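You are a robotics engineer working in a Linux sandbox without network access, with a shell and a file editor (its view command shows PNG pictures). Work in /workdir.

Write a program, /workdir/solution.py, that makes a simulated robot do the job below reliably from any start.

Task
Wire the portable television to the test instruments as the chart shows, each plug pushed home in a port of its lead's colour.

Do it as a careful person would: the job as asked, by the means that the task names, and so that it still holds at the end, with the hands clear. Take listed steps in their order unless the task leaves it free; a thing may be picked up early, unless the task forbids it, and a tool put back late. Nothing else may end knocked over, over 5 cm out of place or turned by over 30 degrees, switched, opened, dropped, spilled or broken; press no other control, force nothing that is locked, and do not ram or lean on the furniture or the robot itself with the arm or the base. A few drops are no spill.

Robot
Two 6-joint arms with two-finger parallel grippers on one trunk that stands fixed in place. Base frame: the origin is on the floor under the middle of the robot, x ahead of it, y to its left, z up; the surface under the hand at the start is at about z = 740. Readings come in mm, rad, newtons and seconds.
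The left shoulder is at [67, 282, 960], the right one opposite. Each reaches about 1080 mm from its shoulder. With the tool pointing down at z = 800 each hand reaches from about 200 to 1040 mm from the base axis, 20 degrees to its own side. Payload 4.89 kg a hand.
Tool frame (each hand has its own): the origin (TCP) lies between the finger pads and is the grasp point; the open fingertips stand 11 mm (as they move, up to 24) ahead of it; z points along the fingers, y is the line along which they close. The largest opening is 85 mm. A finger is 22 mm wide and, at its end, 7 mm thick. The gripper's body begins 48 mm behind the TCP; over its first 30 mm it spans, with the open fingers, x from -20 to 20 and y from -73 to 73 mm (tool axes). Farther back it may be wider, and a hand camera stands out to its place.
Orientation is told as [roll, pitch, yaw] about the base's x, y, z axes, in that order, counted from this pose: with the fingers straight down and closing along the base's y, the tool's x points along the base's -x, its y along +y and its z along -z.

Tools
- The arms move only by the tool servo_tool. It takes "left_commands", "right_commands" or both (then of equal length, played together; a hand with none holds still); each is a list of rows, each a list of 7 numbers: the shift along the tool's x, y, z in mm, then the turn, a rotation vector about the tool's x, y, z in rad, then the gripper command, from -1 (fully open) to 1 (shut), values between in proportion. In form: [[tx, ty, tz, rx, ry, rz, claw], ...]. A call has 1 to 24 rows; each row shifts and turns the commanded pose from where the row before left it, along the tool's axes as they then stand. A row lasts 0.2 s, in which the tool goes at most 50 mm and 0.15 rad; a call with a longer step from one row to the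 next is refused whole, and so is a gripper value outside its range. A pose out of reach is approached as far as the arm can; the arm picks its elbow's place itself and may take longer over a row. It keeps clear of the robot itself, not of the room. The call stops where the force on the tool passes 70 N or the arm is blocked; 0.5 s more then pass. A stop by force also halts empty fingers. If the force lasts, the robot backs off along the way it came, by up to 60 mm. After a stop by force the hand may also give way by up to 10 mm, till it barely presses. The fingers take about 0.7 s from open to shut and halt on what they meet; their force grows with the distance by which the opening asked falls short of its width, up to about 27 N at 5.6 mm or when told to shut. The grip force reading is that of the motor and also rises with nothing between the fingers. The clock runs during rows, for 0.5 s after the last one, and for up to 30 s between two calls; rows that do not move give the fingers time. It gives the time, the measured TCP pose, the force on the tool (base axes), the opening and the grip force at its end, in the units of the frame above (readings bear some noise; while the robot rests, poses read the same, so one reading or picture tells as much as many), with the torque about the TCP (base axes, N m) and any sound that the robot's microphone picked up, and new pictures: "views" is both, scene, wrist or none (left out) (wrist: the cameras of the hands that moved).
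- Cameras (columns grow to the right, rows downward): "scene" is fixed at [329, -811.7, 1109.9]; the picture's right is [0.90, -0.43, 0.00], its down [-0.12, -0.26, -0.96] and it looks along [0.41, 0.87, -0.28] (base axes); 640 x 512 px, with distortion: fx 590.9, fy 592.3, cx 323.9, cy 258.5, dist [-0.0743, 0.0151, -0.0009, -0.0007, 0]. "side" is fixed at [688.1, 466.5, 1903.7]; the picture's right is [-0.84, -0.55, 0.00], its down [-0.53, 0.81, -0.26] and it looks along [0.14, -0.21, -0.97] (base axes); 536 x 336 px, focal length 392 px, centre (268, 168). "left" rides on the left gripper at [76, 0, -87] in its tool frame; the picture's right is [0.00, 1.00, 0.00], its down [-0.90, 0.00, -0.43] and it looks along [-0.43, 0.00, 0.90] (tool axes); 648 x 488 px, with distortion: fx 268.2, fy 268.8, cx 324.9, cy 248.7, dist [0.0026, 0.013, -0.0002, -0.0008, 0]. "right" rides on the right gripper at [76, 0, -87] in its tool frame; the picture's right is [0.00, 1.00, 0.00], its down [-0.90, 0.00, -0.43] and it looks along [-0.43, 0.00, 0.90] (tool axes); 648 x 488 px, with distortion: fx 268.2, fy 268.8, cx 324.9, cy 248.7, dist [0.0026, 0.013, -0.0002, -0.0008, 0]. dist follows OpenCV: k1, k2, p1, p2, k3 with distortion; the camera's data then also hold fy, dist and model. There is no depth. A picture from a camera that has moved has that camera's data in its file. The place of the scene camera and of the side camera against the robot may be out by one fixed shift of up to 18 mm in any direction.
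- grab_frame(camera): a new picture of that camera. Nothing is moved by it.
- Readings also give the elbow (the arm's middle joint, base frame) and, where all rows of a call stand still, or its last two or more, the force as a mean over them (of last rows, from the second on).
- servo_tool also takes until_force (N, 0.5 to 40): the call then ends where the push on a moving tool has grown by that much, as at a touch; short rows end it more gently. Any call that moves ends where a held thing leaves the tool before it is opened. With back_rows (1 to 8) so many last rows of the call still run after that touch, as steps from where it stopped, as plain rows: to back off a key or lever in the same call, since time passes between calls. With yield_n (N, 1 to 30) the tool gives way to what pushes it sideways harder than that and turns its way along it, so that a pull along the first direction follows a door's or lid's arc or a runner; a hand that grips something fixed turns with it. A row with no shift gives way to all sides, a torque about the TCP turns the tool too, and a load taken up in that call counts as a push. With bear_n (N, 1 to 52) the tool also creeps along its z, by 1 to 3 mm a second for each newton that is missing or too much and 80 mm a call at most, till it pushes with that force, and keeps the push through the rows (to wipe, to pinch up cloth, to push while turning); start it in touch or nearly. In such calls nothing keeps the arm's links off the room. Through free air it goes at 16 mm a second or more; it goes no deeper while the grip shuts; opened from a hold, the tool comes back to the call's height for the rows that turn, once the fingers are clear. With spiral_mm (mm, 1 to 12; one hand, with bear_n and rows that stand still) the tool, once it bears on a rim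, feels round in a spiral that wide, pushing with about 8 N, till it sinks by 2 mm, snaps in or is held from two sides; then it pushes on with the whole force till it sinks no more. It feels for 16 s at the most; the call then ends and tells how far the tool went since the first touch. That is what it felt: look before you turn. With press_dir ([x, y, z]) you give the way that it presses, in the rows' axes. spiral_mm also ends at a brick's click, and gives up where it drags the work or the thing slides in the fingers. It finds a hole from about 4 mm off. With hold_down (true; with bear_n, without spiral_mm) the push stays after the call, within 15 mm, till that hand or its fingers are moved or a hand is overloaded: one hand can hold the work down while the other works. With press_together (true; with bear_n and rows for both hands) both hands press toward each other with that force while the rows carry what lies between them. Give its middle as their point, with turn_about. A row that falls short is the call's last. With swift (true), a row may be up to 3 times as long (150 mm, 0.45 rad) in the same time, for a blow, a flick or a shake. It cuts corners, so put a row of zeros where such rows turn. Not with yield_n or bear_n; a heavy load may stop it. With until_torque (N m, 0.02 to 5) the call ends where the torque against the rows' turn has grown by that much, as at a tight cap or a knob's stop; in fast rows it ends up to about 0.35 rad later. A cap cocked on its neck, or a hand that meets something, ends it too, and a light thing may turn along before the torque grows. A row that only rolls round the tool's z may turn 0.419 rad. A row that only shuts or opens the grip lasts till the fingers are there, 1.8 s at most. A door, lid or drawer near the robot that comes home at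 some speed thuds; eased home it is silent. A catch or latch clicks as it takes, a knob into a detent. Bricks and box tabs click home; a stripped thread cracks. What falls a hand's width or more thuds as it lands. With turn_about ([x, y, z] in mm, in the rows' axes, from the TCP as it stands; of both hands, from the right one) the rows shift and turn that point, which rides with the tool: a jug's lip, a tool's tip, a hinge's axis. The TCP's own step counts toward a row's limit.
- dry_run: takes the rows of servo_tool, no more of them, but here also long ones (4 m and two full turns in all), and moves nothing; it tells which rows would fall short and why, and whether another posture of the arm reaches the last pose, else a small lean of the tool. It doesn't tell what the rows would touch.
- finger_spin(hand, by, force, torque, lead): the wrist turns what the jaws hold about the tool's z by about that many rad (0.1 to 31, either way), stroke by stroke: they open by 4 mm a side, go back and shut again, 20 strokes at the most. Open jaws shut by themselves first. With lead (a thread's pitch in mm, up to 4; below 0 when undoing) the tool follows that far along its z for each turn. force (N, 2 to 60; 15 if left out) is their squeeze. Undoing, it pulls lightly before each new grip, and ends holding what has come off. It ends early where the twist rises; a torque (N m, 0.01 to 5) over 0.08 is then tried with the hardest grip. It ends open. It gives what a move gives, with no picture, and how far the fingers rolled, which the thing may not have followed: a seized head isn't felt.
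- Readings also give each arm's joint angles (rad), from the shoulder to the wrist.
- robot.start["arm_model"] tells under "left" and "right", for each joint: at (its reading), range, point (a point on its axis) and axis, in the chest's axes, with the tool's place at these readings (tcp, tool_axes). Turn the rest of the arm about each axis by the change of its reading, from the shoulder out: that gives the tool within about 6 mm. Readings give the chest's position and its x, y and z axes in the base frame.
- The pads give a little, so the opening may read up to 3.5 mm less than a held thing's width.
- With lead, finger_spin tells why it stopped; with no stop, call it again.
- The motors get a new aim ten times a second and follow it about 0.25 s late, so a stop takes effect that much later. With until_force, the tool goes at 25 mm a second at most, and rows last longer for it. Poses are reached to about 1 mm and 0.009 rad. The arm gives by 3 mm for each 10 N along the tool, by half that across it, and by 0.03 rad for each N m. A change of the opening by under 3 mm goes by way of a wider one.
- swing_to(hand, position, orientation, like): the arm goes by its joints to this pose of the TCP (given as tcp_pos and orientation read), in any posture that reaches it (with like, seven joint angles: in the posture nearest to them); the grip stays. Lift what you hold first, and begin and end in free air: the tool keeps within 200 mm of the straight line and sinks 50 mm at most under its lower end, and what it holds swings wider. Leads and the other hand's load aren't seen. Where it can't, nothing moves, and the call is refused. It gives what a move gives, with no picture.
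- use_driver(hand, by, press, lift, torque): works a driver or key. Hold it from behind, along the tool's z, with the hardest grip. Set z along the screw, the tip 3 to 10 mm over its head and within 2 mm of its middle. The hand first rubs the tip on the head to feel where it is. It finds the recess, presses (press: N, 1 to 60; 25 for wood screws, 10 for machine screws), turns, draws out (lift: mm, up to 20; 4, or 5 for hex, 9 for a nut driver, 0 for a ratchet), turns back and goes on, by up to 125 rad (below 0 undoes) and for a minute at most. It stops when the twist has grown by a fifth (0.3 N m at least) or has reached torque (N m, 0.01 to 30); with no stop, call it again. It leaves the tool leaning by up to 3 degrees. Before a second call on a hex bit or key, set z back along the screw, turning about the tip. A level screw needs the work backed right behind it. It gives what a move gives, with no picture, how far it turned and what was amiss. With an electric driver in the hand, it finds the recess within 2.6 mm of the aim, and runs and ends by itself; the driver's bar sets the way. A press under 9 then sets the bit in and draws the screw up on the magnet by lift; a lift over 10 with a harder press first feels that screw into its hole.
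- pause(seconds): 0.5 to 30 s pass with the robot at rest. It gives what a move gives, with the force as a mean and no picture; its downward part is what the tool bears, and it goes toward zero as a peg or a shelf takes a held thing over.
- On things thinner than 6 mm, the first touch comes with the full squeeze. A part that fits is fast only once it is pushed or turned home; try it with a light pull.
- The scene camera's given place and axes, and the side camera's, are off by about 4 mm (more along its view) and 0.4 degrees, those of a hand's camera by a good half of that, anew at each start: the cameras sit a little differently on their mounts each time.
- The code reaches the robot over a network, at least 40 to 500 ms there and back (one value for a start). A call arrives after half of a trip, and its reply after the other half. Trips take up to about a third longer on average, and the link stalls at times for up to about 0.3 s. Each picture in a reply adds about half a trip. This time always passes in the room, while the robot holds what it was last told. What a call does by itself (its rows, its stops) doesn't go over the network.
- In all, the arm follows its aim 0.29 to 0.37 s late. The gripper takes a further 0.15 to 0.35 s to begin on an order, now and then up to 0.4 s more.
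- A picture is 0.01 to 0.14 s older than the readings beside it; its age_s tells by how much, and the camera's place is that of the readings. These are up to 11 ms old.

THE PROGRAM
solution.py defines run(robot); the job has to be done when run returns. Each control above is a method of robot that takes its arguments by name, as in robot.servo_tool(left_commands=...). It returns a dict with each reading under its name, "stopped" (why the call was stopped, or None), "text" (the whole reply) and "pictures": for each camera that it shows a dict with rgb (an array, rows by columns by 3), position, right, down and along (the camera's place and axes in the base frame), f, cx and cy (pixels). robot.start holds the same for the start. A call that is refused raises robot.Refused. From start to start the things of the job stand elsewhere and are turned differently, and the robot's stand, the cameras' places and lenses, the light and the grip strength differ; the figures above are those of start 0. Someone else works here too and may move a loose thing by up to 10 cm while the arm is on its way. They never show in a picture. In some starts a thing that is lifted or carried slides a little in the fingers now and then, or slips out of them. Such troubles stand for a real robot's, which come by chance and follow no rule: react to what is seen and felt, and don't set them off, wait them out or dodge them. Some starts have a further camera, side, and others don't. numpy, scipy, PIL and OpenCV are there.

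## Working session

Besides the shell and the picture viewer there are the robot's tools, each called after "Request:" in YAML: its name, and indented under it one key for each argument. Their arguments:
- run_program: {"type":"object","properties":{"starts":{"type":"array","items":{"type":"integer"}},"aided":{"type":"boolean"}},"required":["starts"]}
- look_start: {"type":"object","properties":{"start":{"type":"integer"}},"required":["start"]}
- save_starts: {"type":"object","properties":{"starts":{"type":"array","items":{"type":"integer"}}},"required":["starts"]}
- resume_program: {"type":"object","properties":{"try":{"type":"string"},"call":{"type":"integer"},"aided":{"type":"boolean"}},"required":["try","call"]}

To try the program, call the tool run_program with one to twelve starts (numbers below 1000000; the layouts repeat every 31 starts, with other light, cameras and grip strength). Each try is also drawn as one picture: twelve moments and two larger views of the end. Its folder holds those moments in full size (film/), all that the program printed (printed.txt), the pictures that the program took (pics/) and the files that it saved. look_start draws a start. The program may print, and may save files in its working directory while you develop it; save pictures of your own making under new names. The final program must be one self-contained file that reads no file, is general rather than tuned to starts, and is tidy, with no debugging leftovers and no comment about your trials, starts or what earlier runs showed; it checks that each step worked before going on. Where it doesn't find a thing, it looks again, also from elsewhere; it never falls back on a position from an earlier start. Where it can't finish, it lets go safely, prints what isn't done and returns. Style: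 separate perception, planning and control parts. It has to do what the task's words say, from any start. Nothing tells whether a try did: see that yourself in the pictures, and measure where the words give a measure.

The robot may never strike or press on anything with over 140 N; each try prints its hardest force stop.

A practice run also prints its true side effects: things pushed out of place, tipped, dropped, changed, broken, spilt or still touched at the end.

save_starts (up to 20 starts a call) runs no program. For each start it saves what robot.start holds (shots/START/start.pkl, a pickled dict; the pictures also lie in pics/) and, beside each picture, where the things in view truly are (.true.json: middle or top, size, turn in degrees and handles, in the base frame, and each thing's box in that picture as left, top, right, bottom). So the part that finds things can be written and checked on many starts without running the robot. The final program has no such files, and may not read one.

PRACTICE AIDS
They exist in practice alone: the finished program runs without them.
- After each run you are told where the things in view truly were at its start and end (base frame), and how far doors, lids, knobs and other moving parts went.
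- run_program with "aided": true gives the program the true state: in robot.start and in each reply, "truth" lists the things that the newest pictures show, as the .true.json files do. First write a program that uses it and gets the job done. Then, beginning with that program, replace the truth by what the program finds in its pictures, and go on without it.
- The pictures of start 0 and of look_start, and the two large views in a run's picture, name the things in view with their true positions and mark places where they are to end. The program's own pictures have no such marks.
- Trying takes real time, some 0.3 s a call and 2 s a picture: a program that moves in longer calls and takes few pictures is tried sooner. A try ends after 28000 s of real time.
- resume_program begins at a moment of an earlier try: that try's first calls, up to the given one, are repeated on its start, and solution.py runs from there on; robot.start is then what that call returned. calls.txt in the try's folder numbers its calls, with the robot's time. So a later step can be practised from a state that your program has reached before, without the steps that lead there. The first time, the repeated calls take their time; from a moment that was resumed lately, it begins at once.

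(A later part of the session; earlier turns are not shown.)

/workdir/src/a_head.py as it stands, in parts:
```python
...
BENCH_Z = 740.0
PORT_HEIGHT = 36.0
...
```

```bash
cd /workdir && cat src/m_plan.py
```

```text
# ----------------------------------------------------------------------------------------------
# Planning: where to look from
# ----------------------------------------------------------------------------------------------
SIDE_ROOM = 75.0


def camera_pose(place, lean_deg, yaw_deg=0.0):
    """The tool's pose that puts its camera at this place."""
    axes = tool_axes(np.radians(lean_deg), np.radians(yaw_deg))
    return Pose(np.asarray(place, float) - axes @ CAMERA_PLACE, axes)


def facing_pose(target, distance, lean_deg, yaw_deg=0.0):
    """The tool's pose from which its camera sees the target just clear of the fingers."""
    sight = tool_axes(np.radians(lean_deg), np.radians(yaw_deg)) @ turn([0, 0.07, 0]) @ CAMERA_SIGHT
    return camera_pose(np.asarray(target, float) - distance * sight, lean_deg, yaw_deg)


def nearest_panel(ports, y_from, y_to):
    return panel_line(ports, np.linspace(y_from, y_to, 30)).min()


def work_span(ports):
    """The least and the greatest y for the wrist: a wall may stand beside the outermost ports."""
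    ys = [port.centre[1] for port in ports]
    return min(ys) - SIDE_ROOM, max(ys) + SIDE_ROOM


def has_room(pose, ports):
    """Whether the gripper keeps off the panels in this pose, and the forearm off the walls."""
    corners, (low, high) = pose.to_base(GRIPPER_CORNERS), work_span(ports)
    margin = np.where(corners[:, 2] > BENCH_Z + 60, 14, 6)
    return (np.all(corners[:, 0] < panel_line(ports, corners[:, 1]) - margin)
            and low <= pose.to_base(WRIST_PLACE)[1] <= high)


def scan_poses(side):
    """Poses for a first look across the bench, from its near edge, on this side of the robot."""
    return [camera_pose([648, side * y, BENCH_Z + 165], 32) for y in (350, 200, 50)]


def survey_poses(ports, side):
    """Poses for slanting looks at the ports on this side, and for looks down on the bench there."""
    x, z = np.median([port.centre[0] for port in ports]), BENCH_Z + PORT_HEIGHT
    end = max(side * port.centre[1] for port in ports)
    slants = [facing_pose([x, side * share * end, z], 230, 30, side * yaw)
              for share, yaw in ((0.15, -35), (0.8, -35), (0.95, 30), (0.35, 35))]
    return slants, [camera_pose([x - back, side * share * end, BENCH_Z + 250], lean)
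                    for back, share, lean in ((185, 0.14, 3), (225, 0.43, 12), (185, 0.72, 3), (225, 1.0, 12))]


def port_poses(port, ports):
    """Three poses from which the camera sees this port, the first of them square to its panel."""
    poses = [facing_pose(port.centre, 220, 30, np.degrees(port.yaw) + yaw) for yaw in (0, -30, 30, -15, 15)]
    low, high = work_span(ports)
    return [pose for pose in poses if low <= pose.to_base(WRIST_PLACE)[1] <= high][:3]


def bench_poses(spot, ports):
    """Three poses from which the camera sees this spot of the bench."""
    low, high = work_span(ports)
    y = np.clip(spot[1], low + 70, high - 70)
    x = min(max(spot[0] - 10, nearest_panel(ports, y, y) - 280), nearest_panel(ports, y - 120, y + 120) - 140)
    return [camera_pose([x, y - 70, BENCH_Z + 215], 3),
            camera_pose([x - 100, y, BENCH_Z + 195], 22),
            camera_pose([x, y + 70, BENCH_Z + 215], 3)]


def inspection_poses(wanted, ports):
    """Poses from which the camera looks down on each of the wanted ports from either side."""
    ys = []
    for y in sorted(port.centre[1] for port in wanted):
        for near, far, place in ((-110, -30, y - 50), (30, 110, y + 65)):
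            if not any(near < other - y < far for other in ys):
                ys.append(place)
    return [camera_pose([nearest_panel(ports, y - 120, y + 120) - 135, y, BENCH_Z + 215], 3) for y in sorted(ys)]


# ----------------------------------------------------------------------------------------------
# Planning: where the cables will lie, and where a plug is out of their way
# ----------------------------------------------------------------------------------------------
PUSHABLE = 21.0  # a cable this high over the bench can be pushed aside by the fingers
ROOM_NEEDED = 24.0
ROOM_WANTED = 38.0


def seated(port):
    return Plug(port.colour, port.centre.copy(), port.yaw)


def sag(points):
    """Gives a cable that starts in a port its height along the way."""
    run = np.r_[0, np.cumsum(np.linalg.norm(np.diff(points[:, :2], axis=0), axis=1))]
    points[:, 2] = BENCH_Z + 2 + (PORT_HEIGHT - 2) * np.cos(np.pi / 2 * np.minimum(run / 135, 1)) ** 2
    return points


def wired_shape(first, second):
    """Points along a lead that joins these two ports."""
    ends = [seated(port).at(PLUG_LENGTH) for port in (first, second)]
    back = -heading((first.yaw + second.yaw) / 2)
    t = np.linspace(0, 1, 60)
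    chord = ends[0] + np.outer(t - np.sin(2 * np.pi * t) / (4 * np.pi), ends[1] - ends[0])
    arcs = [chord + np.outer(depth * np.sin(np.pi * t), back) for depth in range(10, 170, 4)]
    arc = min(arcs, key=lambda a: abs(np.linalg.norm(np.diff(a, axis=0), axis=1).sum() - CABLE_LENGTH))
    plugs = [seated(port).at(np.arange(0, PLUG_LENGTH, 6)) for port in (first, second)]
    return np.concatenate([sag(arc[:30]), sag(arc[:29:-1])] + plugs)


def trailing_shape(plug, port):
    """Points along the first part of the plug's cable, once the plug has been taken to the port."""
    start, t = seated(port).at(PLUG_LENGTH), np.linspace(0, 1, 25)[:, None]
    cable = (1 - t) ** 2 * start + 2 * t * (1 - t) * seated(port).at(80) + t ** 2 * plug.at(160)
    return np.concatenate([sag(cable), seated(port).at(np.arange(0, PLUG_LENGTH, 6))])


def thinned(points, cell):
    """The mean of the points in each cell of a grid."""
    _, index = np.unique(np.floor(points / cell), axis=0, return_inverse=True)
    index = index.ravel()
    return np.stack([np.bincount(index, points[:, k]) for k in range(3)], 1) / np.bincount(index)[:, None]


def room_for(fronts, yaws, obstacles):
    """For plugs that lie so, how far the nearest obstacle is. High ones count as farther."""
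    fronts, yaws = np.atleast_2d(fronts), np.atleast_1d(yaws)
    ways = np.stack([np.cos(yaws), np.sin(yaws)], -1)
    behind, spare = np.array([[-10, 12], [4, 0], [15, 0], [26, 0], [42, 8]]).T
    spots = fronts[:, None, :2] - behind[:, None] * ways[:, None]
    room = np.full(len(fronts), 100.0)
    high = obstacles[:, 2] > BENCH_Z + PUSHABLE
    for part, bonus in ((obstacles[high], 10), (obstacles[~high], 0)):
        if len(part):
            room = np.minimum(room, (cKDTree(part[:, :2]).query(spots)[0] + spare).min(1) + bonus)
    return room


def spot_cost(fronts, yaws, obstacles, ports):
    """How badly plugs that lie so could be picked up."""
    to_panel = panel_line(ports, fronts[:, 1]) - fronts[:, 0]
    low, high = work_span(ports)
    return (3 * np.maximum(ROOM_WANTED - room_for(fronts, yaws, obstacles), 0)
            + 10 * np.maximum(45 - to_panel, 0) + 3 * np.maximum(to_panel - 210, 0)
            + 10 * np.abs(fronts[:, 1] - np.clip(fronts[:, 1], low + 35, high - 35))
            + 60 * np.maximum(np.abs(yaws) - 0.8, 0))


def free_spot(plug, obstacles, ports):
    """Where near its place the plug is best laid down, and the cost of that."""
    shifts = np.array([(x, y, 0.0) for x in range(-48, 121, 6) for y in range(-90, 91, 6)])
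    fronts = plug.front + shifts
    fronts[:, 2] = BENCH_Z + PLUG_RADIUS
    away = fronts - plug.at(190)
    yaws = np.clip(np.arctan2(away[:, 1], away[:, 0]), -0.45, 0.45)
    costs = (spot_cost(fronts, yaws, obstacles, ports) + 0.25 * np.linalg.norm(shifts, axis=1)
             + 0.5 * np.maximum(-shifts @ heading(plug.yaw), 0))
    best = costs.argmin()
    return Plug(plug.colour, fronts[best], yaws[best]), costs[best]


def joined(parts):
    return np.concatenate([np.zeros((0, 3))] + list(parts))


def plan_order(pending, done, lying, crossed, arcs, ports):
    """The order of the pending leads that takes upper ones first and buries the fewest loose plugs."""
    known, pinned = {}, Counter()
    for upper, lower, place in crossed:
        distance = min((np.linalg.norm(plug.front - place) for plug in lying[lower]), default=0)
        pinned[lower, upper] += np.interp(distance, [90, 190], [150, 20])

    def trouble(colour, before):
        near = frozenset(c for c in before if (colour, c) in touching)
        if (colour, near) not in known:
            cables = joined(arcs[c] for c in near)
            known[colour, near] = sum(
                30 + free_spot(plug, cables, ports)[1] for plug in lying[colour]
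                if room_for(plug.front, plug.yaw, cables)[0] < ROOM_NEEDED)
        return known[colour, near]

    touching = {(colour, other) for colour in pending for other in arcs for plug in lying[colour]
                if other != colour and room_for(plug.front, plug.yaw, arcs[other])[0] < 95}
    sides = {colour: hand_for(arcs[colour]) for colour in pending}
    return list(min(permutations(pending), key=lambda order: (
        sum(trouble(colour, (*done, *order[:k])) for k, colour in enumerate(order))
        + sum(pinned[pair] for pair in combinations(order, 2))
        + 5 * sum(sides[a] != sides[b] for a, b in zip(order, order[1:])))))


def hand_for(arc):
    """The hand on whose side this wired lead lies."""
    return "left" if arc[:, 1].mean() > 0 else "right"


def pairing_cost(plug, port, plugs, ports):
    """The cost of taking this loose plug to this free port now; the lead should stay untwisted."""
    cost = 0.15 * np.linalg.norm(plug.front - port.centre)
    if len(plugs) == 2 and len(ports) == 2:
        other, other_port = plugs[plugs[0] is plug], ports[ports[0] is port]
        left = beside(np.arctan2(*(plug.axis + other.axis)[1::-1]))
        if ((plug.at(30) - other.at(30)) @ left > 0) != (port.centre[1] > other_port.centre[1]):
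            cost += 120
        cost += 3 * max(ROOM_WANTED - room_for(other.front, other.yaw, trailing_shape(plug, port))[0], 0)
    return cost


# ----------------------------------------------------------------------------------------------
# Planning: grasps and ways
# ----------------------------------------------------------------------------------------------
GRASP_LEAN = np.radians(20)
HOVER = 15.0  # so far over their grasp the shut fingers clear the plug
SLIDE_OUT = 10.0  # so far a plug is lifted before it is drawn out from under a cable
CABLE_GAP = 18.0


@dataclass
class Grasp:
    """The shut fingers come down at pose + entry, slide over to pose, open by gap and take hold."""
    pose: Pose
    lean: float
    gap: float
    entry: np.ndarray
    cost: float


@dataclass
class Hold:
    """How a plug sits in the fingers: its front in the tool frame, and the lean that levels it."""
    colour: str
    front: np.ndarray
    lean: float

    @classmethod
    def on(cls, plug, pose, lean):
        """The hold of fingers that have shut on the plug in this pose, and so centred it."""
        return cls(plug.colour, pose.to_tool(plug.front) * [1, 0, 1], lean - plug.pitch)

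    def pose_for(self, front, yaw):
        axes = tool_axes(self.lean, yaw)
        return Pose(front - axes @ self.front, axes)

    def plug_at(self, pose):
        return Plug(self.colour, pose.to_base(self.front), np.arctan2(-pose.axes[0, 1], pose.axes[1, 1]))


def within(outside):
    """How many points lie in a region, by their distances outside it; those at its rim count less."""
    return ramp(-outside, -1.0, 2.0).sum(-1)


def outside_fingers(pose, points, half_span, rises):
    """How far the points stay outside the space that the fingers span at these heights over pose."""
    local = pose.to_tool(points[..., None, :] - np.outer(rises, UP))
    return np.maximum(np.maximum(np.abs(local[..., 0]) - FINGER_WIDTH / 2, local[..., 2] - FINGER_REACH),
                      np.abs(local[..., 1]) - half_span).min(-1)


def outside_plug(plug, points):
    """How far the points stay outside the plug, seen from above."""
    behind, aside = (plug.front - points) @ heading(plug.yaw), (points - plug.front) @ beside(plug.yaw)
    radius = np.where(behind < 0, 3.0, np.interp(behind, *PLUG_OUTLINE.T))
    return np.maximum(np.abs(aside) - radius,
                      np.maximum(-behind - PIN_LENGTH[plug.colour], behind - PLUG_LENGTH - 6))


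def grasp_pose(plug, behind, lean):
    """The pose with the fingertips just under the plug's axis, so far behind its front."""
    axes, tips = tool_axes(lean, plug.yaw), plug.at(behind) - 2 * UP
    tips[2] = max(tips[2], BENCH_Z + 1 + FINGER_WIDTH / 2 * np.sin(lean))
    return Pose(tips - FINGER_REACH * axes[:, 2], axes)


def plan_grasp(plug, points, fixed, ports, toward):
    """The grasp on the plug that least touches other things; its cost tells by how much it does.

    points are cables and loose plugs, fixed lie along the axes of plugs in their ports.
    """
    points = points[np.linalg.norm((points - plug.at(15))[:, :2], axis=1) < 85]
    height = points[:, 2] - plug.at(15)[2] + PLUG_RADIUS
    low, raised = points[height < PUSHABLE], points[(height > 10) & (height < PUSHABLE)]
    lean = np.clip(GRASP_LEAN + plug.pitch, 0.1, 0.65)
    grasps = []
    for (behind, offset_cost), (gap, gap_cost) in product(((15, 0), (11, 8), (20, 8)), ((26, 0), (21, 8))):
        pose, span = grasp_pose(plug, behind, lean), gap / 2 + FINGER_THICKNESS
        if has_room(pose, ports):
            cost = (offset_cost + gap_cost + within(outside_fingers(pose, low, span + 1, [0, 8]) - 0.5)
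                    + 30 * within(outside_fingers(pose, fixed, span, [0, HOVER]) - 5))
            grasps.append(Grasp(pose, lean, gap, np.zeros(3), cost))
    if not grasps:
        return None
    grasp = min(grasps, key=lambda g: g.cost)

    pose, rises = grasp.pose, np.arange(HOVER, 80, 12)
    lifts = np.where(height > 8, 1.0, 0.15)
    lifts *= np.where(height < PUSHABLE, 1.0, 2.0)

    def entry_cost(entry):
        if not has_room(pose.shifted(entry), ports):
            return np.inf
        sweep = np.linspace(0, 1, 4)[:, None, None] * entry
        return (0.4 * np.linalg.norm(entry) - 0.1 * entry[1] * np.sign(toward[1] - plug.front[1])
                + 2 * within(outside_fingers(pose, points - entry, FINGER_THICKNESS, rises) - 4)
                + ramp(3 - outside_plug(plug, points - entry), 0, 3) @ lifts
                + within(outside_fingers(pose, raised - sweep, 13.5, [SLIDE_OUT]).min(0))
                + 30 * within(outside_fingers(pose, fixed - entry, FINGER_THICKNESS, rises) - 8)
                + 30 * within(outside_plug(plug, fixed - entry) - 8))

    entries = [forward * heading(plug.yaw) + aside * beside(plug.yaw)
               for forward in range(-30, 31, 6) for aside in range(-30, 31, 6)]
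    costs = [entry_cost(entry) for entry in entries]
    grasp.entry, grasp.cost = entries[np.argmin(costs)], grasp.cost + min(costs)
    return grasp


def height_to_pass(start, end, obstacles, reach=28.0):
    """The top of the obstacles that lie along the way from start to end."""
    if len(obstacles) == 0:
        return BENCH_Z
    near = cKDTree(np.linspace(start[:2], end[:2], 40)).query(obstacles[:, :2])[0] < reach
    return np.sort(np.r_[[BENCH_Z] * 3, obstacles[near, 2]])[-3]


def plan_carry(hold, pose, goal, obstacles, ports, extra=0.0):
    """Poses that take the held plug over the obstacles to just above where the plug goal is."""
    here = hold.plug_at(pose)
    limit = nearest_panel(ports, here.front[1], goal.front[1]) - 42
    start, end = here.front.copy(), goal.front.copy()
    start[0], end[0] = min(start[0], limit), min(end[0], limit)
    top = height_to_pass(start - 15 * heading(here.yaw), end - 15 * heading(goal.yaw), obstacles)
    start[2] = end[2] = min(max(top + 17, goal.front[2], BENCH_Z + 24) + extra, BENCH_Z + 95)
    above = np.r_[goal.front[:2], end[2]]
    return [hold.pose_for(start, here.yaw), hold.pose_for(end, goal.yaw), hold.pose_for(above, goal.yaw)]


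def along_cable(points, start):
    """The lead's points, thinned, and how far along the lead each lies from start.

    Stretches that other things hide are bridged by straight lines.
    """
    cells = thinned(points, np.array([4, 4, 14]))
    tree = cKDTree(cells * [1, 1, 0.5])
    links = tree.sparse_distance_matrix(tree, 70.0).tocsr()
    links = minimum_spanning_tree(links).maximum(tree.sparse_distance_matrix(tree, 10.0).tocsr())
    run = dijkstra(links, directed=False, indices=tree.query(start * [1, 1, 0.5])[1])
    return cells[np.isfinite(run)], run[np.isfinite(run)]


def plan_drag(scene, colour, end, anchor, obstacles, ports, avoid):
    """A grasp on the cable, poses that draw the plug at this end to a better place, and that place.

    anchor is the port that holds the lead's other end, or None. The plug should come to lie clear
    of the obstacles. avoid holds the places of grasps that failed.
    """
    own, others = scene.lead(colour), scene.points[scene.kinds != COLOURS.index(colour)]
    if len(own) < 50:
        return None
    cells, run = along_cable(own, end)
    run += np.linalg.norm(cells[run.argmin()] - end)
    shifts = np.array([length * heading(yaw) for length in range(40, 161, 20)
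                       for yaw in np.radians(np.arange(0, 360, 15))])
    obstacles = thinned(joined([obstacles, others]), 5.0)
    low, high = work_span(ports)
    best = None
    for cell, length in zip(cells, run):
        near = np.linalg.norm((cells - cell) * [1, 1, 0.5], axis=1) < 14
        if not 55 < length < 230 or near.sum() < 5 or any(np.linalg.norm((cell - a)[:2]) < 20 for a in avoid):
            continue
        way = -(run[near] - run[near].mean()) @ (cells[near] - cells[near].mean(0))
        way = np.arctan2(way[1], way[0])
        yaw, middle = wrap(2 * way) / 2, cells[near].mean(0)
        tips = np.r_[middle[:2], max(BENCH_Z + 1, middle[2] - 24)]
        pose = Pose(tips + FINGER_REACH * UP, tool_axes(0, yaw))
        if not has_room(pose, ports):
            continue
        strays = joined([others, own[np.abs((own - tips) @ beside(yaw)) > 7]])
        strays = strays[np.linalg.norm((strays - tips)[:, :2], axis=1) < 30]
        cost = (0.2 * length + 0.7 * (middle[2] - BENCH_Z)
                + 5 * within(outside_fingers(pose, strays, CABLE_GAP / 2 + FINGER_THICKNESS, [0]) - 3))
        if best is not None and cost > best[0].cost:
            continue
        hands = tips + shifts
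        reach, lines = np.linalg.norm((end - tips)[:2]), (end - hands) * [1, 1, 0]
        stretch = np.linalg.norm(lines, axis=1)
        yaws = np.arctan2(lines[:, 1], lines[:, 0])
        fronts = hands + lines * (reach / stretch)[:, None]
        to_panel = panel_line(ports, hands[:, 1]) - hands[:, 0]
        barred = ((stretch < reach + 25) | (to_panel > 290) | (to_panel < 90)
                  | (hands[:, 1] < low) | (hands[:, 1] > high))
        if anchor is not None:
            slack = CABLE_LENGTH + PLUG_LENGTH - length - 25
            barred |= np.linalg.norm(hands - seated(anchor).at(PLUG_LENGTH), axis=1) > slack
        costs = cost + spot_cost(fronts, yaws, obstacles, ports) + 0.2 * np.linalg.norm(shifts, axis=1)
        for k in [k for k in np.argsort(costs) if not barred[k]][:4]:
            top = height_to_pass(tips, hands[k], others, reach=18.0)
            rise = max(top + 5 - tips[2], 8.0)
            total = costs[k] + 2 * (rise - 8)
            if best is None or total < best[0].cost:
                axes = tool_axes(0, np.clip(yaw + wrap(yaws[k] - way), -2.0, 2.0))
                there = Pose(pose.place + shifts[k], axes)
                down = there.shifted((BENCH_Z + 2 - tips[2]) * UP)
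                best = (Grasp(pose, 0.0, CABLE_GAP, np.zeros(3), total),
                        [pose.shifted(rise * UP), there.shifted(rise * UP), down],
                        Plug(colour, np.r_[fronts[k, :2], BENCH_Z + PLUG_RADIUS], yaws[k]))
    return best
```

```bash
cd /workdir && cat src/p_arm.py
```

```text
# ----------------------------------------------------------------------------------------------
# Control
# ----------------------------------------------------------------------------------------------
SHUT_GAP = 1.0
RELEASE_GAP = 21.0


class Arm:
    """One arm: turns poses into rows, and keeps its newest readings."""

    def __init__(self, robot, hand):
        self.robot, self.hand = robot, hand
        self.claw = -1.0
        self.mount = np.zeros(6)
        self.heard = Counter()
        self._read(robot.start)

    def _read(self, reply):
        self.reply = reply
        orientation = Rotation.from_euler("xyz", reply[f"{self.hand}_orientation"])
        self.pose = Pose(np.array(reply[f"{self.hand}_tcp_pos"], float),
                         orientation.as_matrix() @ TOOL_DOWN)
        self.force = np.array(reply[f"{self.hand}_ft_force"], float)
        self.opening = reply[f"{self.hand}_opening"]
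        for line in reply.get("text", "").splitlines():
            if line.startswith("heard:"):
                self.heard.update(line[6:].replace(",", " ").split())

    def _rows(self, poses, step):
        rows, here = [], self.pose
        for goal in poses:
            shift = goal.place - here.place
            rotation = Rotation.from_matrix(here.axes.T @ goal.axes).as_rotvec()
            count = int(max(np.linalg.norm(shift) / step, np.linalg.norm(rotation) / 0.13)) + 1
            for k in range(count):
                axes = here.axes @ turn(rotation * k / count)
                rows.append([*(shift @ axes / count), *(rotation / count)])
            here = goal
        return rows

    def move(self, *poses, step=40.0, gap=None, rest=0, look=False, touch=None):
        """Goes through these poses, at most step a row, then rests for some rows.

        gap sets the fingers' opening. With touch, a push of that many newtons ends the move.
        Returns whether the move ran to its end.
        """
        if gap is not None:
            self.claw = 1 - 2 * gap / 85.0
        rows = self._rows(poses, step) + [[0.0] * 6] * max(rest, int(look))
        rows = [[float(value) for value in row] + [self.claw] for row in rows]
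        extra = {"until_force": touch} if touch else {}
        while rows:
            part, rows = rows[:24], rows[24:]
            views = "wrist" if look and not rows else "none"
            self._read(self.robot.servo_tool(**{f"{self.hand}_commands": part}, views=views, **extra))
            if self.reply["stopped"]:
                return False
        return True

    def settle(self, pose):
        """Makes up for what the last move missed this pose by."""
        self.move(rest=1)
        if np.linalg.norm(self.pose.place - pose.place) > 0.7:
            self.move(pose, rest=1)

    def grip(self, gap, look=False):
        self.move(gap=gap, rest=4, look=look)

    def camera(self):
        """The hand camera with its picture at the present pose."""
        if self.hand not in self.reply.get("pictures", {}):
            self.move(look=True)
        return Camera(self.reply["pictures"][self.hand], self.hand, self.mount)

    def look_from(self, pose):
        """Takes the empty hand there, over the cables, and gives its picture."""
        self.move(pose, gap=SHUT_GAP, look=True)
        return self.camera()

    def park(self):
        place = self.pose.place
        clear = Pose(np.array([min(place[0], 720), place[1], max(place[2], BENCH_Z + 170)]), self.pose.axes)
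        side = 1 if self.hand == "left" else -1
        self.move(clear, Pose(np.array([500.0, side * 370, BENCH_Z + 280]), TOOL_DOWN))


def let_go(arm):
    """Opens a little and draws the fingers up, clear of the cables."""
    TAG("let go")  # dev
    arm.grip(max(RELEASE_GAP, arm.opening))
    back = -arm.pose.axes[:, 2] * [1, 1, 0]
    clear = arm.pose.shifted(30 * back + max(BENCH_Z + 85 - arm.pose.place[2], 35) * UP)
    if not arm.move(clear, step=5, touch=5):
        arm.grip(RELEASE_GAP + 8)
        arm.move(clear, step=5, touch=12)
    arm.move(Pose(np.r_[arm.pose.place[:2] - [10, 0], BENCH_Z + 125], arm.pose.axes))


def holds_plug(arm):
    return 2 * PLUG_RADIUS - 2.5 < arm.opening < 2 * PLUG_RADIUS + 1.3


def take_plug(arm, plug, grasp):
    """Takes the plug and draws it out from under any cable. None if that failed; the hand is then clear."""
    hover = grasp.pose.shifted(HOVER * UP)
    TAG("above")  # dev
    arm.move(hover.shifted(grasp.entry + 75 * UP), hover.shifted(grasp.entry + 42 * UP), gap=SHUT_GAP, rest=1)
    TAG("enter")  # dev
    if arm.move(hover.shifted(grasp.entry), hover, step=5, touch=4):
        TAG("hover")  # dev
        arm.move(hover, gap=grasp.gap, rest=3, look=True)
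        if held_colour(arm.camera(), plug) == plug.colour:
            TAG("down")  # dev
            arm.move(grasp.pose, step=3, touch=5)
            if arm.pose.place[2] < grasp.pose.place[2] + 3.5:
                TAG("shut")  # dev
                arm.grip(0)
                if holds_plug(arm):
                    hold = Hold.on(plug, arm.pose, grasp.lean)
                    lifted = arm.pose.shifted(SLIDE_OUT * UP)
                    TAG("exit")  # dev
                    if arm.move(lifted, lifted.shifted(grasp.entry), step=4, touch=4) and holds_plug(arm):
                        return hold
    let_go(arm)
    return None


def lay_down(arm, hold, spot):
    """Lowers the plug on to the bench at this spot, and lets go."""
    TAG("lay")  # dev
    if holds_plug(arm):
        arm.move(hold.pose_for(spot.front + 0.5 * UP, spot.yaw), step=4, touch=4)
    let_go(arm)


POKES = ((0, 0), (0, 2.5), (0, -2.5), (2.5, 0), (-2.5, 0), (0, 5), (0, -5))


def press(arm, way, force):
    """Pushes on along this way till it meets that force."""
    TAG("press")  # dev
    arm.move(arm.pose.shifted(12 * way), step=0.8, touch=max(force - max(arm.force @ way, 0), 5))


def push_home(arm, hold, port):
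    """Pushes the plug into the port, feeling about for the hole if need be. Tells if it is fast."""
    pin, way = PIN_LENGTH[hold.colour], heading(port.yaw)

    def depth():
        return (arm.pose.to_base(hold.front) - port.centre) @ way

    for aside, above in POKES:
        aim = hold.pose_for(port.centre - (pin + 7) * way + aside * beside(port.yaw) + above * UP, port.yaw)
        TAG(f"aim {aside} {above}")  # dev
        if not (arm.move(aim, step=4, touch=7) and holds_plug(arm)):
            return False
        arm.settle(aim)
        TAG("aimed"); arm.camera()  # dev
        snaps = arm.heard["snap"]
        TAG("push")  # dev
        arm.move(aim.shifted((pin + 18) * way), step=1.3, touch=13)
        if arm.heard["snap"] > snaps:
            press(arm, way, 8)
        elif 1.5 - pin < depth() < 6:
            press(arm, way, 17)
        reached = depth()
        trace("depth", hold.colour, round(reached, 1), "snap" * (arm.heard["snap"] > snaps))  # dev
        if arm.heard["snap"] > snaps:
            return True
        TAG("pull")  # dev
        if abs(reached) < 2.5 and not arm.move(arm.pose.shifted(-3 * way), step=0.3, touch=3):
            return True
        TAG("back")  # dev
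        arm.move(arm.pose.shifted(-max(depth() + pin + 7, 3) * way), step=4)
        if not -pin - 7 < reached < 6:
            return False
    return False


def push_again(arm, port, gap):
    """Takes hold of a plug that stands out of its port by this gap, and pushes it home."""
    plug, way = seated(port), heading(port.yaw)
    pose = grasp_pose(plug, 15 + gap, GRASP_LEAN)
    TAG("again")  # dev
    arm.move(pose.shifted(80 * UP - 20 * way), pose.shifted(35 * UP), gap=24, rest=2)
    if arm.move(pose, step=3, touch=4):
        arm.grip(0)
        if holds_plug(arm):
            press(arm, way, 16)
    let_go(arm)


def drag_cable(arm, grasp, way, force):
    """Pinches a cable and draws it along this way, with at most that force. Tells if it got there."""
    TAG("cable")  # dev
    arm.move(grasp.pose.shifted(90 * UP), grasp.pose.shifted(55 * UP), gap=grasp.gap, rest=2)
    arm.move(grasp.pose, step=4, touch=4)
    arm.grip(0)
    TAG("drag")  # dev
    dragged = 0.8 < arm.opening < 6.5 and arm.move(*way, step=4, touch=force)
    let_go(arm)
    return dragged
```

```bash
cd /workdir && cat src/s_job.py; cat build.py dev.py summ.py
```

```text
# ----------------------------------------------------------------------------------------------
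# The job
# ----------------------------------------------------------------------------------------------
EASY_GRASP = 45.0
HOME_GAP = 3.0
ROUNDS = 4


@dataclass
class Choice:
    """A loose plug, the port for it, the grasp on it, and the points of the things round it."""
    plug: Plug
    port: Port
    grasp: Grasp
    points: np.ndarray


class Job:
    """Keeps what is known of the bench, and decides what to do next."""

    def __init__(self, robot):
        self.arms = {hand: Arm(robot, hand) for hand in HANDS}
        self.arm = None
        self.ports = []
        self.filled = set()
        self.gaps = {}
        self.lying = {colour: [] for colour in COLOURS}
        self.crossed = []
        self.setbacks = Counter()
        self.bad_pinches = []

    # -- what is known -------------------------------------------------------------------------
    def ports_of(self, colour):
        return [port for port in self.ports if port.colour == colour]

    def free_ports(self, colour):
        return [port for port in self.ports_of(colour) if port not in self.filled]

    def arcs(self):
        """For each lead whose two ports are known, how it lies once it is wired."""
        return {colour: wired_shape(*self.ports_of(colour))
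                for colour in COLOURS if len(self.ports_of(colour)) == 2}

    def fixed(self):
        """Points along the plugs that sit in their ports."""
        return joined(seated(port).at(np.arange(0, PLUG_LENGTH, 4)) for port in self.filled)

    def wired(self):
        """Points along the plugs in their ports and the cables that hang from them."""
        arcs = self.arcs()
        return joined(arcs[port.colour] if port.colour in arcs and not self.free_ports(port.colour)
                      else seated(port).at(np.arange(0, 80, 4)) for port in self.filled)

    def undone(self):
        """The colours of the leads that aren't known to be home at both ends."""
        return [colour for colour in COLOURS if 2 != sum(
            port in self.filled and self.gaps.get(port, 0) < HOME_GAP for port in self.ports_of(colour))]

    def note_move(self, colour, place, plug=None):
        """Notes that the loose plug at this place has left it, and where it lies now."""
        rest = [other for other in self.lying[colour] if np.linalg.norm(other.front - place) > 15]
        self.lying[colour] = rest + [plug] * (plug is not None)

    # -- looking -------------------------------------------------------------------------------
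    def use(self, hand):
        if self.arm is not self.arms[hand]:
            TAG("park")  # dev
            self.arms[HANDS[1 - HANDS.index(hand)]].park()
            self.arm = self.arms[hand]

    def survey(self, shift=0.0):
        """Finds the ports and the loose plugs, and how the hand cameras sit."""
        scans, slants, bench = [], [], []
        for hand, side in (("right", -1), ("left", 1)):
            self.use(hand)
            TAG("scan")  # dev
            cameras = [self.arm.look_from(pose.shifted([0, -side * shift, shift / 2])) for pose in scan_poses(side)]
            scans += cameras
            rough = spot_ports(cameras)
            if rough:
                slant_poses, down_poses = survey_poses(rough, side)
                TAG("cal")  # dev
                slants += map(self.arm.look_from, slant_poses)
                TAG("bench")  # dev
                bench += map(self.arm.look_from, down_poses)
        mounts = {hand: arm.mount for hand, arm in self.arms.items()}
        self.ports = find_ports(scans, scans + slants, mounts)
        for hand, arm in self.arms.items():
            arm.mount = mounts[hand]
        trace("ports", [(p.colour[:3], *p.centre[:2].round(1).tolist(), round(np.degrees(p.yaw))) for p in self.ports])  # dev
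        keep(ports=self.ports, mounts=mounts)  # dev
        if self.ports and bench:
            for camera in bench:
                camera.set_mount(mounts[camera.hand])
            views = [BenchView(camera, self.ports) for camera in bench]
            plugs = spot_plugs(views)
            self.lying = {colour: [p for p in plugs if p.colour == colour][:2] for colour in COLOURS}
            self.crossed = crossings(views)
        trace("lying", self.lying, self.crossed)  # dev

    def check_port(self, port):
        """Looks whether the port is still where it was, and finds it anew if not."""
        TAG("port")  # dev
        poses = port_poses(port, self.ports)
        cameras = [self.arm.look_from(poses[0])]
        shift = port_shift(cameras[0], port)
        trace("shift", port.colour, shift)  # dev
        if shift is not None and abs(shift[0]) < 3 and abs(shift[1]) < 1.3:
            return
        cameras += map(self.arm.look_from, poses[1:])
        for found in find_ports(cameras, cameras):
            for known in self.ports_of(found.colour):
                if np.linalg.norm(found.centre - known.centre) < 105 and known not in self.filled:
                    trace("moved", known.colour, found.centre - known.centre, round(np.degrees(found.yaw)))  # dev
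                    known.centre, known.yaw = found.centre, found.yaw
        keep(ports=self.ports)  # dev

    def inspect(self, ports):
        """Looks which of these ports hold a plug, and how far each plug stands out."""
        TAG("inspect")  # dev
        poses = inspection_poses(ports, self.ports)
        poses = poses[::-1] if self.arm.pose.place[1] > np.mean([p.place[1] for p in poses]) else poses
        views = [BenchView(self.arm.look_from(pose), self.ports) for pose in poses]
        for port in ports:
            gap = plug_gap([view for view in views if abs(view.camera.place[1] - port.centre[1]) < 120], port)
            if gap is None:
                self.filled.discard(port)
            else:
                self.filled.add(port)
                self.gaps[port] = gap

    def observe(self, spot, earlier=()):
        """Looks at the bench round this spot, and notes the loose plugs there."""
        poses = bench_poses(spot, self.ports)
        poses = poses[::-1] if self.arm.pose.place[1] > spot[1] else poses
        scene = Scene([*earlier, *map(self.arm.look_from, poses)], self.ports)
        for colour in COLOURS:
            seen = [p for p in scene.plugs if p.colour == colour and scene.shows(p)]
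            kept = [p for p in self.lying[colour] if not scene.rules_out(p)
                    and all(np.linalg.norm(p.at(15) - q.at(15)) > 20 for q in seen)]
            plugs = sorted(seen + kept, key=lambda p: -p.score)
            self.lying[colour] = plugs[:len(self.free_ports(colour))]
        trace("seen", [p for p in scene.plugs if scene.shows(p)])  # dev
        return scene

    def search(self, colour):
        """Looks for the lead's loose plugs. Gives the best scene, and those that show in it."""
        wanted, ports = len(self.free_ports(colour)), self.ports_of(colour)
        middle = np.mean([port.centre for port in ports], axis=0) - [80, 0, 0]
        last = self.whereabouts(colour, middle)
        side = np.sign(middle[1] - last[1]) or 1
        spots = [last] + [last + shift for shift in (
            [0, side * 120, 0], [-110, side * 120, 0], [-110, 0, 0], [-60, -side * 120, 0], [-60, side * 240, 0])]
        best = None
        for spot in spots:
            TAG("local " + colour)  # dev
            scene = self.observe(spot)
            if abs(self.whereabouts(colour, spot)[1] - spot[1]) > 60:
                scene = self.observe(self.whereabouts(colour, spot))
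            plugs = [p for p in self.lying[colour] if p in scene.plugs]
            merit = (len(plugs), len(scene.lead(colour)))
            if best is None or merit > best[0]:
                best = merit, scene, plugs
            if len(self.lying[colour]) == wanted and all(map(scene.shows, self.lying[colour])):
                break
        _, scene, plugs = best
        return scene, [fit_plug(scene.views, plug) for plug in plugs]

    def whereabouts(self, colour, otherwise):
        """The middle between the lead's loose plugs, as far as they are known."""
        return np.mean([p.at(20) for p in self.lying[colour]], axis=0) if self.lying[colour] else otherwise

    # -- doing ---------------------------------------------------------------------------------
    def carry(self, hold, goal, points, force=5.0):
        """Takes the held plug over these points to just above goal. Tells if it got there."""
        way = plan_carry(hold, self.arm.pose, goal, joined([points, self.wired()]), self.ports)
        TAG("carry")  # dev
        return self.arm.move(*way, step=5, touch=force) and holds_plug(self.arm)

    def put_down(self, hold, plug, spot, points, force=5.0):
        """Lays the held plug, which lay as plug, on this spot or as near it as it will go."""
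        if holds_plug(self.arm):
            self.carry(hold, spot, points, force)
        spot.front[:2] = hold.plug_at(self.arm.pose).front[:2]
        lay_down(self.arm, hold, spot)
        self.note_move(plug.colour, plug.front, spot)

    def clear_way(self, order):
        """Moves loose plugs from where the first lead of the order will come to lie."""
        arcs, tries = self.arcs(), Counter()

        def buried(colour):
            return [p for p in self.lying[colour] if room_for(p.front, p.yaw, arcs[order[0]])[0] < ROOM_NEEDED]

        while waiting := [p for colour in order[1:] if tries[colour] < 3 for p in buried(colour)]:
            colour, place = waiting[0].colour, waiting[0].at(20)
            tries[colour] += 1
            TAG("local " + colour)  # dev
            scene = self.observe(place)
            seen = [p for p in buried(colour) if p in scene.plugs]
            if not seen:
                continue
            plug = fit_plug(scene.views, min(seen, key=lambda p: np.linalg.norm(p.at(20) - place)))
            points = scene.around(plug)
            coming = joined(arcs[c] for c in arcs if c not in order[order.index(colour):])
            trailing = (np.linalg.norm(points - plug.at(85), axis=1) < 45) & (points[:, 2] < BENCH_Z + 14)
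            spot, cost = free_spot(plug, joined([coming, thinned(points[~trailing], 5.0)]), self.ports)
            grasp = plan_grasp(plug, points, self.fixed(), self.ports, spot.front)
            trace("stage", plug, spot, round(cost), grasp and (grasp.gap, grasp.entry, round(grasp.cost)))  # dev
            if grasp is None or grasp.cost > EASY_GRASP or np.linalg.norm(spot.front - plug.front) < 8:
                tries[colour] += 1
            elif hold := take_plug(self.arm, plug, grasp):
                self.put_down(hold, plug, spot, points)

    def free_plug(self, colour, scene, plug):
        """Draws a plug that can't be taken, or doesn't show, to a better place by its cable."""
        anchor = next((port for port in self.ports_of(colour) if port in self.filled), None)
        plug = plug or next(iter(self.lying[colour]), None)
        if plug is not None:
            end, behind = plug.front, plug.at(110)
        else:
            own = scene.lead(colour)
            if len(own) < 50:
                return False
            cells, run = along_cable(own, anchor.centre if anchor else own[0])
            end, behind = cells[run.argmax()], cells[np.abs(run.max() - 110 - run).argmin()]
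        TAG("local " + colour)  # dev
        scene = self.observe(behind, [view.camera for view in scene.views])
        plan = plan_drag(scene, colour, end, anchor, self.wired(), self.ports, self.bad_pinches)
        trace("drag", end, plan and (plan[0].pose.place, round(plan[0].cost), plan[1][1].place, plan[2]))  # dev
        if plan is None:
            return False
        grasp, way, expected = plan
        if drag_cable(self.arm, grasp, way, min(3.0 + self.setbacks[colour], 6.0)):
            self.note_move(colour, end, expected)
        else:
            self.bad_pinches.append(grasp.pose.place)
            self.setbacks[colour] += 1
        return True

    def choose(self, scene, plugs, ports):
        """The best of these loose plugs to take next, with its port. None if none can be reached."""
        choices = []
        for plug in plugs:
            points = scene.around(plug)
            costs = [pairing_cost(plug, port, plugs, ports) for port in ports]
            port = ports[np.argmin(costs)]
            grasp = plan_grasp(plug, points, self.fixed(), self.ports, port.centre)
            trace("option", plug, port.centre, np.round(costs), grasp and (grasp.gap, grasp.entry, round(grasp.cost)))  # dev
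            if grasp:
                cost = min(costs) + grasp.cost + 100 * (grasp.cost > EASY_GRASP)
                choices.append((cost, Choice(plug, port, grasp, points)))
        return min(choices, key=lambda pair: pair[0])[1] if choices else None

    def plug_in(self, hold, choice):
        """Pushes the held plug home in its port; if that fails, lays it down again."""
        plug, port = choice.plug, choice.port
        goal = Plug(plug.colour, port.centre - (PIN_LENGTH[plug.colour] + 12) * heading(port.yaw), port.yaw)
        force = min(5.0 + 1.5 * self.setbacks[plug.colour], 10.0)
        if self.carry(hold, goal, choice.points, force) and push_home(self.arm, hold, port):
            let_go(self.arm)
            self.filled.add(port)
            self.gaps[port] = 0.0
            self.note_move(plug.colour, plug.front)
            return True
        origin = Plug(plug.colour, plug.front + choice.grasp.entry, plug.yaw)
        spot, _ = free_spot(origin, joined([self.wired(), thinned(choice.points, 5.0)]), self.ports)
        self.put_down(hold, plug, spot, choice.points, force + 3)
        self.setbacks[plug.colour] += 1
        return False

    def wire(self, colour):
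        """Plugs in what is still loose of this lead."""
        for port in self.free_ports(colour):
            self.check_port(port)
        daring = EASY_GRASP
        for _ in range(9):
            ports = self.free_ports(colour)
            if not ports:
                return
            scene, plugs = self.search(colour)
            choice = self.choose(scene, plugs, ports)
            if choice is None or choice.grasp.cost > daring:
                daring = max(daring, 0) + EASY_GRASP
                if self.free_plug(colour, scene, choice.plug if choice else next(iter(plugs), None)):
                    continue
                if choice is None:
                    return
            hold = take_plug(self.arm, choice.plug, choice.grasp)
            if hold is None:
                trace("MISSED", colour)  # dev
                daring = min(daring, EASY_GRASP) - 30
            elif self.plug_in(hold, choice):
                daring = EASY_GRASP
            else:
                trace("FAILED", colour)  # dev
                self.inspect(self.ports_of(colour))
                for port in self.free_ports(colour):
                    self.check_port(port)

    def wire_all(self):
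        """Goes once through the leads that have a loose end."""
        tried = set()
        while pending := [c for c in self.arcs() if self.free_ports(c) and c not in tried]:
            arcs = self.arcs()
            done = [c for c in arcs if not self.free_ports(c)]
            order = plan_order(pending, done, self.lying, self.crossed, arcs, self.ports)
            trace("order", order)  # dev
            self.use(hand_for(arcs[order[0]]))
            self.clear_way(order)
            self.wire(order[0])
            tried.add(order[0])

    def make_sure(self):
        """Looks at every port, and pushes home the plugs that stand out."""
        for hand in sorted(HANDS, key=lambda hand: self.arms[hand] is not self.arm):
            ports = [port for colour, arc in self.arcs().items() if hand_for(arc) == hand
                     for port in self.ports_of(colour)]
            if not ports:
                continue
            self.use(hand)
            self.inspect(ports)
            proud = [port for port in ports if port in self.filled and self.gaps[port] >= HOME_GAP]
            for port in proud:
                push_again(self.arm, port, self.gaps[port])
            if proud:
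                self.inspect(ports)

    def work(self):
        for shift in (0.0, 40.0, 80.0):
            self.survey(shift)
            if len(self.arcs()) == len(COLOURS):
                break
        for _ in range(ROUNDS):
            self.wire_all()
            self.make_sure()
            if not set(self.undone()) & set(self.arcs()):
                return
            self.bad_pinches.clear()

    def withdraw(self):
        """Sets down whatever the working hand still holds, and takes that hand out of the way."""
        if self.arm is None:
            return
        if holds_plug(self.arm):
            self.arm.move(Pose(np.r_[self.arm.pose.place[:2], BENCH_Z + 27], self.arm.pose.axes), step=4, touch=4)
            let_go(self.arm)
        TAG("park")  # dev
        self.arm.park()


def run(robot):
    robot = Recorder(robot)  # dev
    job = Job(robot)
    try:
        job.work()
    except robot.Refused as refusal:
        print("The robot refused a move:", refusal)
    job.withdraw()
    if job.undone():
        print("Not done: these leads are not home at both ends:", ", ".join(job.undone()))
    else:
        print("All leads are plugged in and were seen to be home.")
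import glob,sys,re
src=''.join(open(f).read() for f in sorted(glob.glob('/workdir/src/[a-z]_*.py')))
if len(sys.argv)>1 and sys.argv[1]=='final':
    src=''.join(l for l in src.splitlines(True) if not l.rstrip().endswith('# dev'))
else: src+=open('/workdir/dev.py').read()
compile(src,'solution.py','exec')
open('/workdir/solution.py','w').write(src); print(len(src.splitlines()),'lines')


import pickle, time
np.set_printoptions(precision=1, suppress=True, linewidth=250)
_LOG = open("log.txt", "w")
_STATE = {"tag": "", "kept": {}, "calls": []}
Plug.__repr__ = lambda p: f"<{p.colour[:3]} {p.front[0]:.1f} {p.front[1]:.1f} {p.front[2]:.1f} {np.degrees(p.yaw):.0f}d s{p.score:.2f}>"
def TAG(tag): _STATE["tag"] = tag
def trace(*a): print("#", *a, file=_LOG, flush=True)
def _plain(v):
    if isinstance(v, dict): return {k: _plain(x) for k, x in v.items()}
    if isinstance(v, (list, tuple)): return [_plain(x) for x in v]
    if hasattr(v, "__dataclass_fields__"): return _plain(vars(v))
    return v.copy() if isinstance(v, np.ndarray) else v
def keep(**kw):
    with open("kept.pkl", "ab") as f: pickle.dump((len(_STATE["calls"]), _plain(kw)), f)
class Recorder:
    def __init__(s, robot): s.r = robot; s.start = robot.start; s.Refused = robot.Refused; s.cpu = time.process_time()
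    def __getattr__(s, name):
        def call(**kw):
            cpu = time.process_time() - s.cpu
            L = getattr(s.r, name)(**kw)
            s.cpu = time.process_time()
            h = "left" if "left_commands" in kw or kw.get("hand") == "left" else "right"
            rec = {k: v for k, v in L.items() if k != "pictures"}
            rec.update(tag=_STATE["tag"], hand=h, n=len(_STATE["calls"]) + 1, pics=list(L.get("pictures", {})), kw=kw)
            _STATE["calls"].append(1)
            with open("calls.pkl", "ab") as f: pickle.dump(rec, f)
            if h + "_tcp_pos" in L:
                extra = [l for l in L["text"].split("\n") if l.startswith("heard")]
                print(rec["n"], rec["tag"], h[0], f"t{L['time_s']:.0f}", np.array(L[h + "_tcp_pos"]), np.degrees(L[h + "_orientation"]).round().astype(int), "F", np.array(L[h + "_ft_force"]), "o", L[h + "_opening"],
                      "PIC" if rec["pics"] else "", (L["stopped"] or "")[11:70], *extra, f"cpu{cpu:.1f}" if cpu > 1 else "", file=_LOG, flush=True)
            return L
        return call
import sys,re,glob
for d in sorted(glob.glob(f'runs/{sys.argv[1]}*'),key=lambda d:int(d.split('start')[1])):
    out=[];n=0
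    for l in open(d+'/log.txt'):
        w=l.split()
        if l[0]!='#' and w[0].isdigit(): n=w[0]
        if l.startswith('# order'): out.append('| '+w[2][2:5].upper())
        elif l.startswith('# stage'): out.append(f'st:{w[2][1:]}@{n}')
        elif l.startswith('# drag'): out.append(f'DRAG@{n}')
        elif l.startswith('# moved') : out.append('mv') if out[-1]!='mv' else 0
        elif l.startswith('# FAILED'): out.append(f'FAIL@{n}')
        elif l.startswith('# MISSED'): out.append(f'MISS@{n}')
        elif l.startswith('# gap'):
            if float(w[3])>=2 or int(w[5])<55: out.append(f'gap:{w[2][:3]}{w[3]}/{w[5]}@{n}')
        elif l.startswith('# depth'): out.append('S' if 'snap' in l else w[3].split('.')[0])
        elif l[0]!='#':
            if 'pop' in l or 'thud' in l: out.append(f'{l.split("heard:")[-1].split()[0]}@{n}')
            if ' row ' in l and w[1] not in('push','pull','press'): out.append(f'{w[1]}!@{n}')
    print(d[9:],' '.join(out),'==',open(d+'/printed.txt').read().strip()[-90:])
```

```bash
cd /workdir && python3 - <<'E'
p='src/m_plan.py'
s=open(p).read()
s=s.replace("""    end = max(side * port.centre[1] for port in ports)
    slants""","""    end = max(side * port.centre[1] for port in ports if abs(port.centre[0] - x) < 35)
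    slants""")
open(p,'w').write(s)
E
grep -n "abs(port.centre\[0\] - x)" src/m_plan.py; cat t13.py; python3 build.py
```

```text
47:    end = max(side * port.centre[1] for port in ports if abs(port.centre[0] - x) < 35)
from lib import *
for d in sys.argv[1:]:
    r=Run(d); P=r.ports(30)
    for side,ks in ((-1,[c['n'] for c in r.calls if c['tag']=='scan'][:3]),(1,[c['n'] for c in r.calls if c['tag']=='scan'][3:6])):
        t=time.time(); rough=spot_ports([r.cam(k) for k in ks]); print(d,side,len(rough),'%.1fs'%(time.time()-t),[tuple(p.centre[:2].round().astype(int).tolist()) for p in sorted(rough,key=lambda p:p.centre[1])])
        print('   ',[np.round(p.to_base(WRIST_PLACE)[1]) for ps in survey_poses(rough,side) for p in ps],work_span(P))
    for hand in HANDS:
        W=[p for p in P if (p.colour in('green','blue','orange'))==(hand=='right')]
        print([round(p.place[1]) for p in inspection_poses(W,P)],[round(p.centre[1]) for p in W])
    print([len(port_poses(p,P)) for p in P])
1762 lines
```

```bash
cd /workdir && python3 - <<'E'
p='src/m_plan.py'
s=open(p).read()
s=s.replace("""    x, z = np.median([port.centre[0] for port in ports]), BENCH_Z + PORT_HEIGHT
""","""    x, z = sorted(port.centre[0] for port in ports)[(len(ports) - 1) // 2], BENCH_Z + PORT_HEIGHT
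""")
open(p,'w').write(s)
E
python3 build.py
```

```text
1762 lines
```

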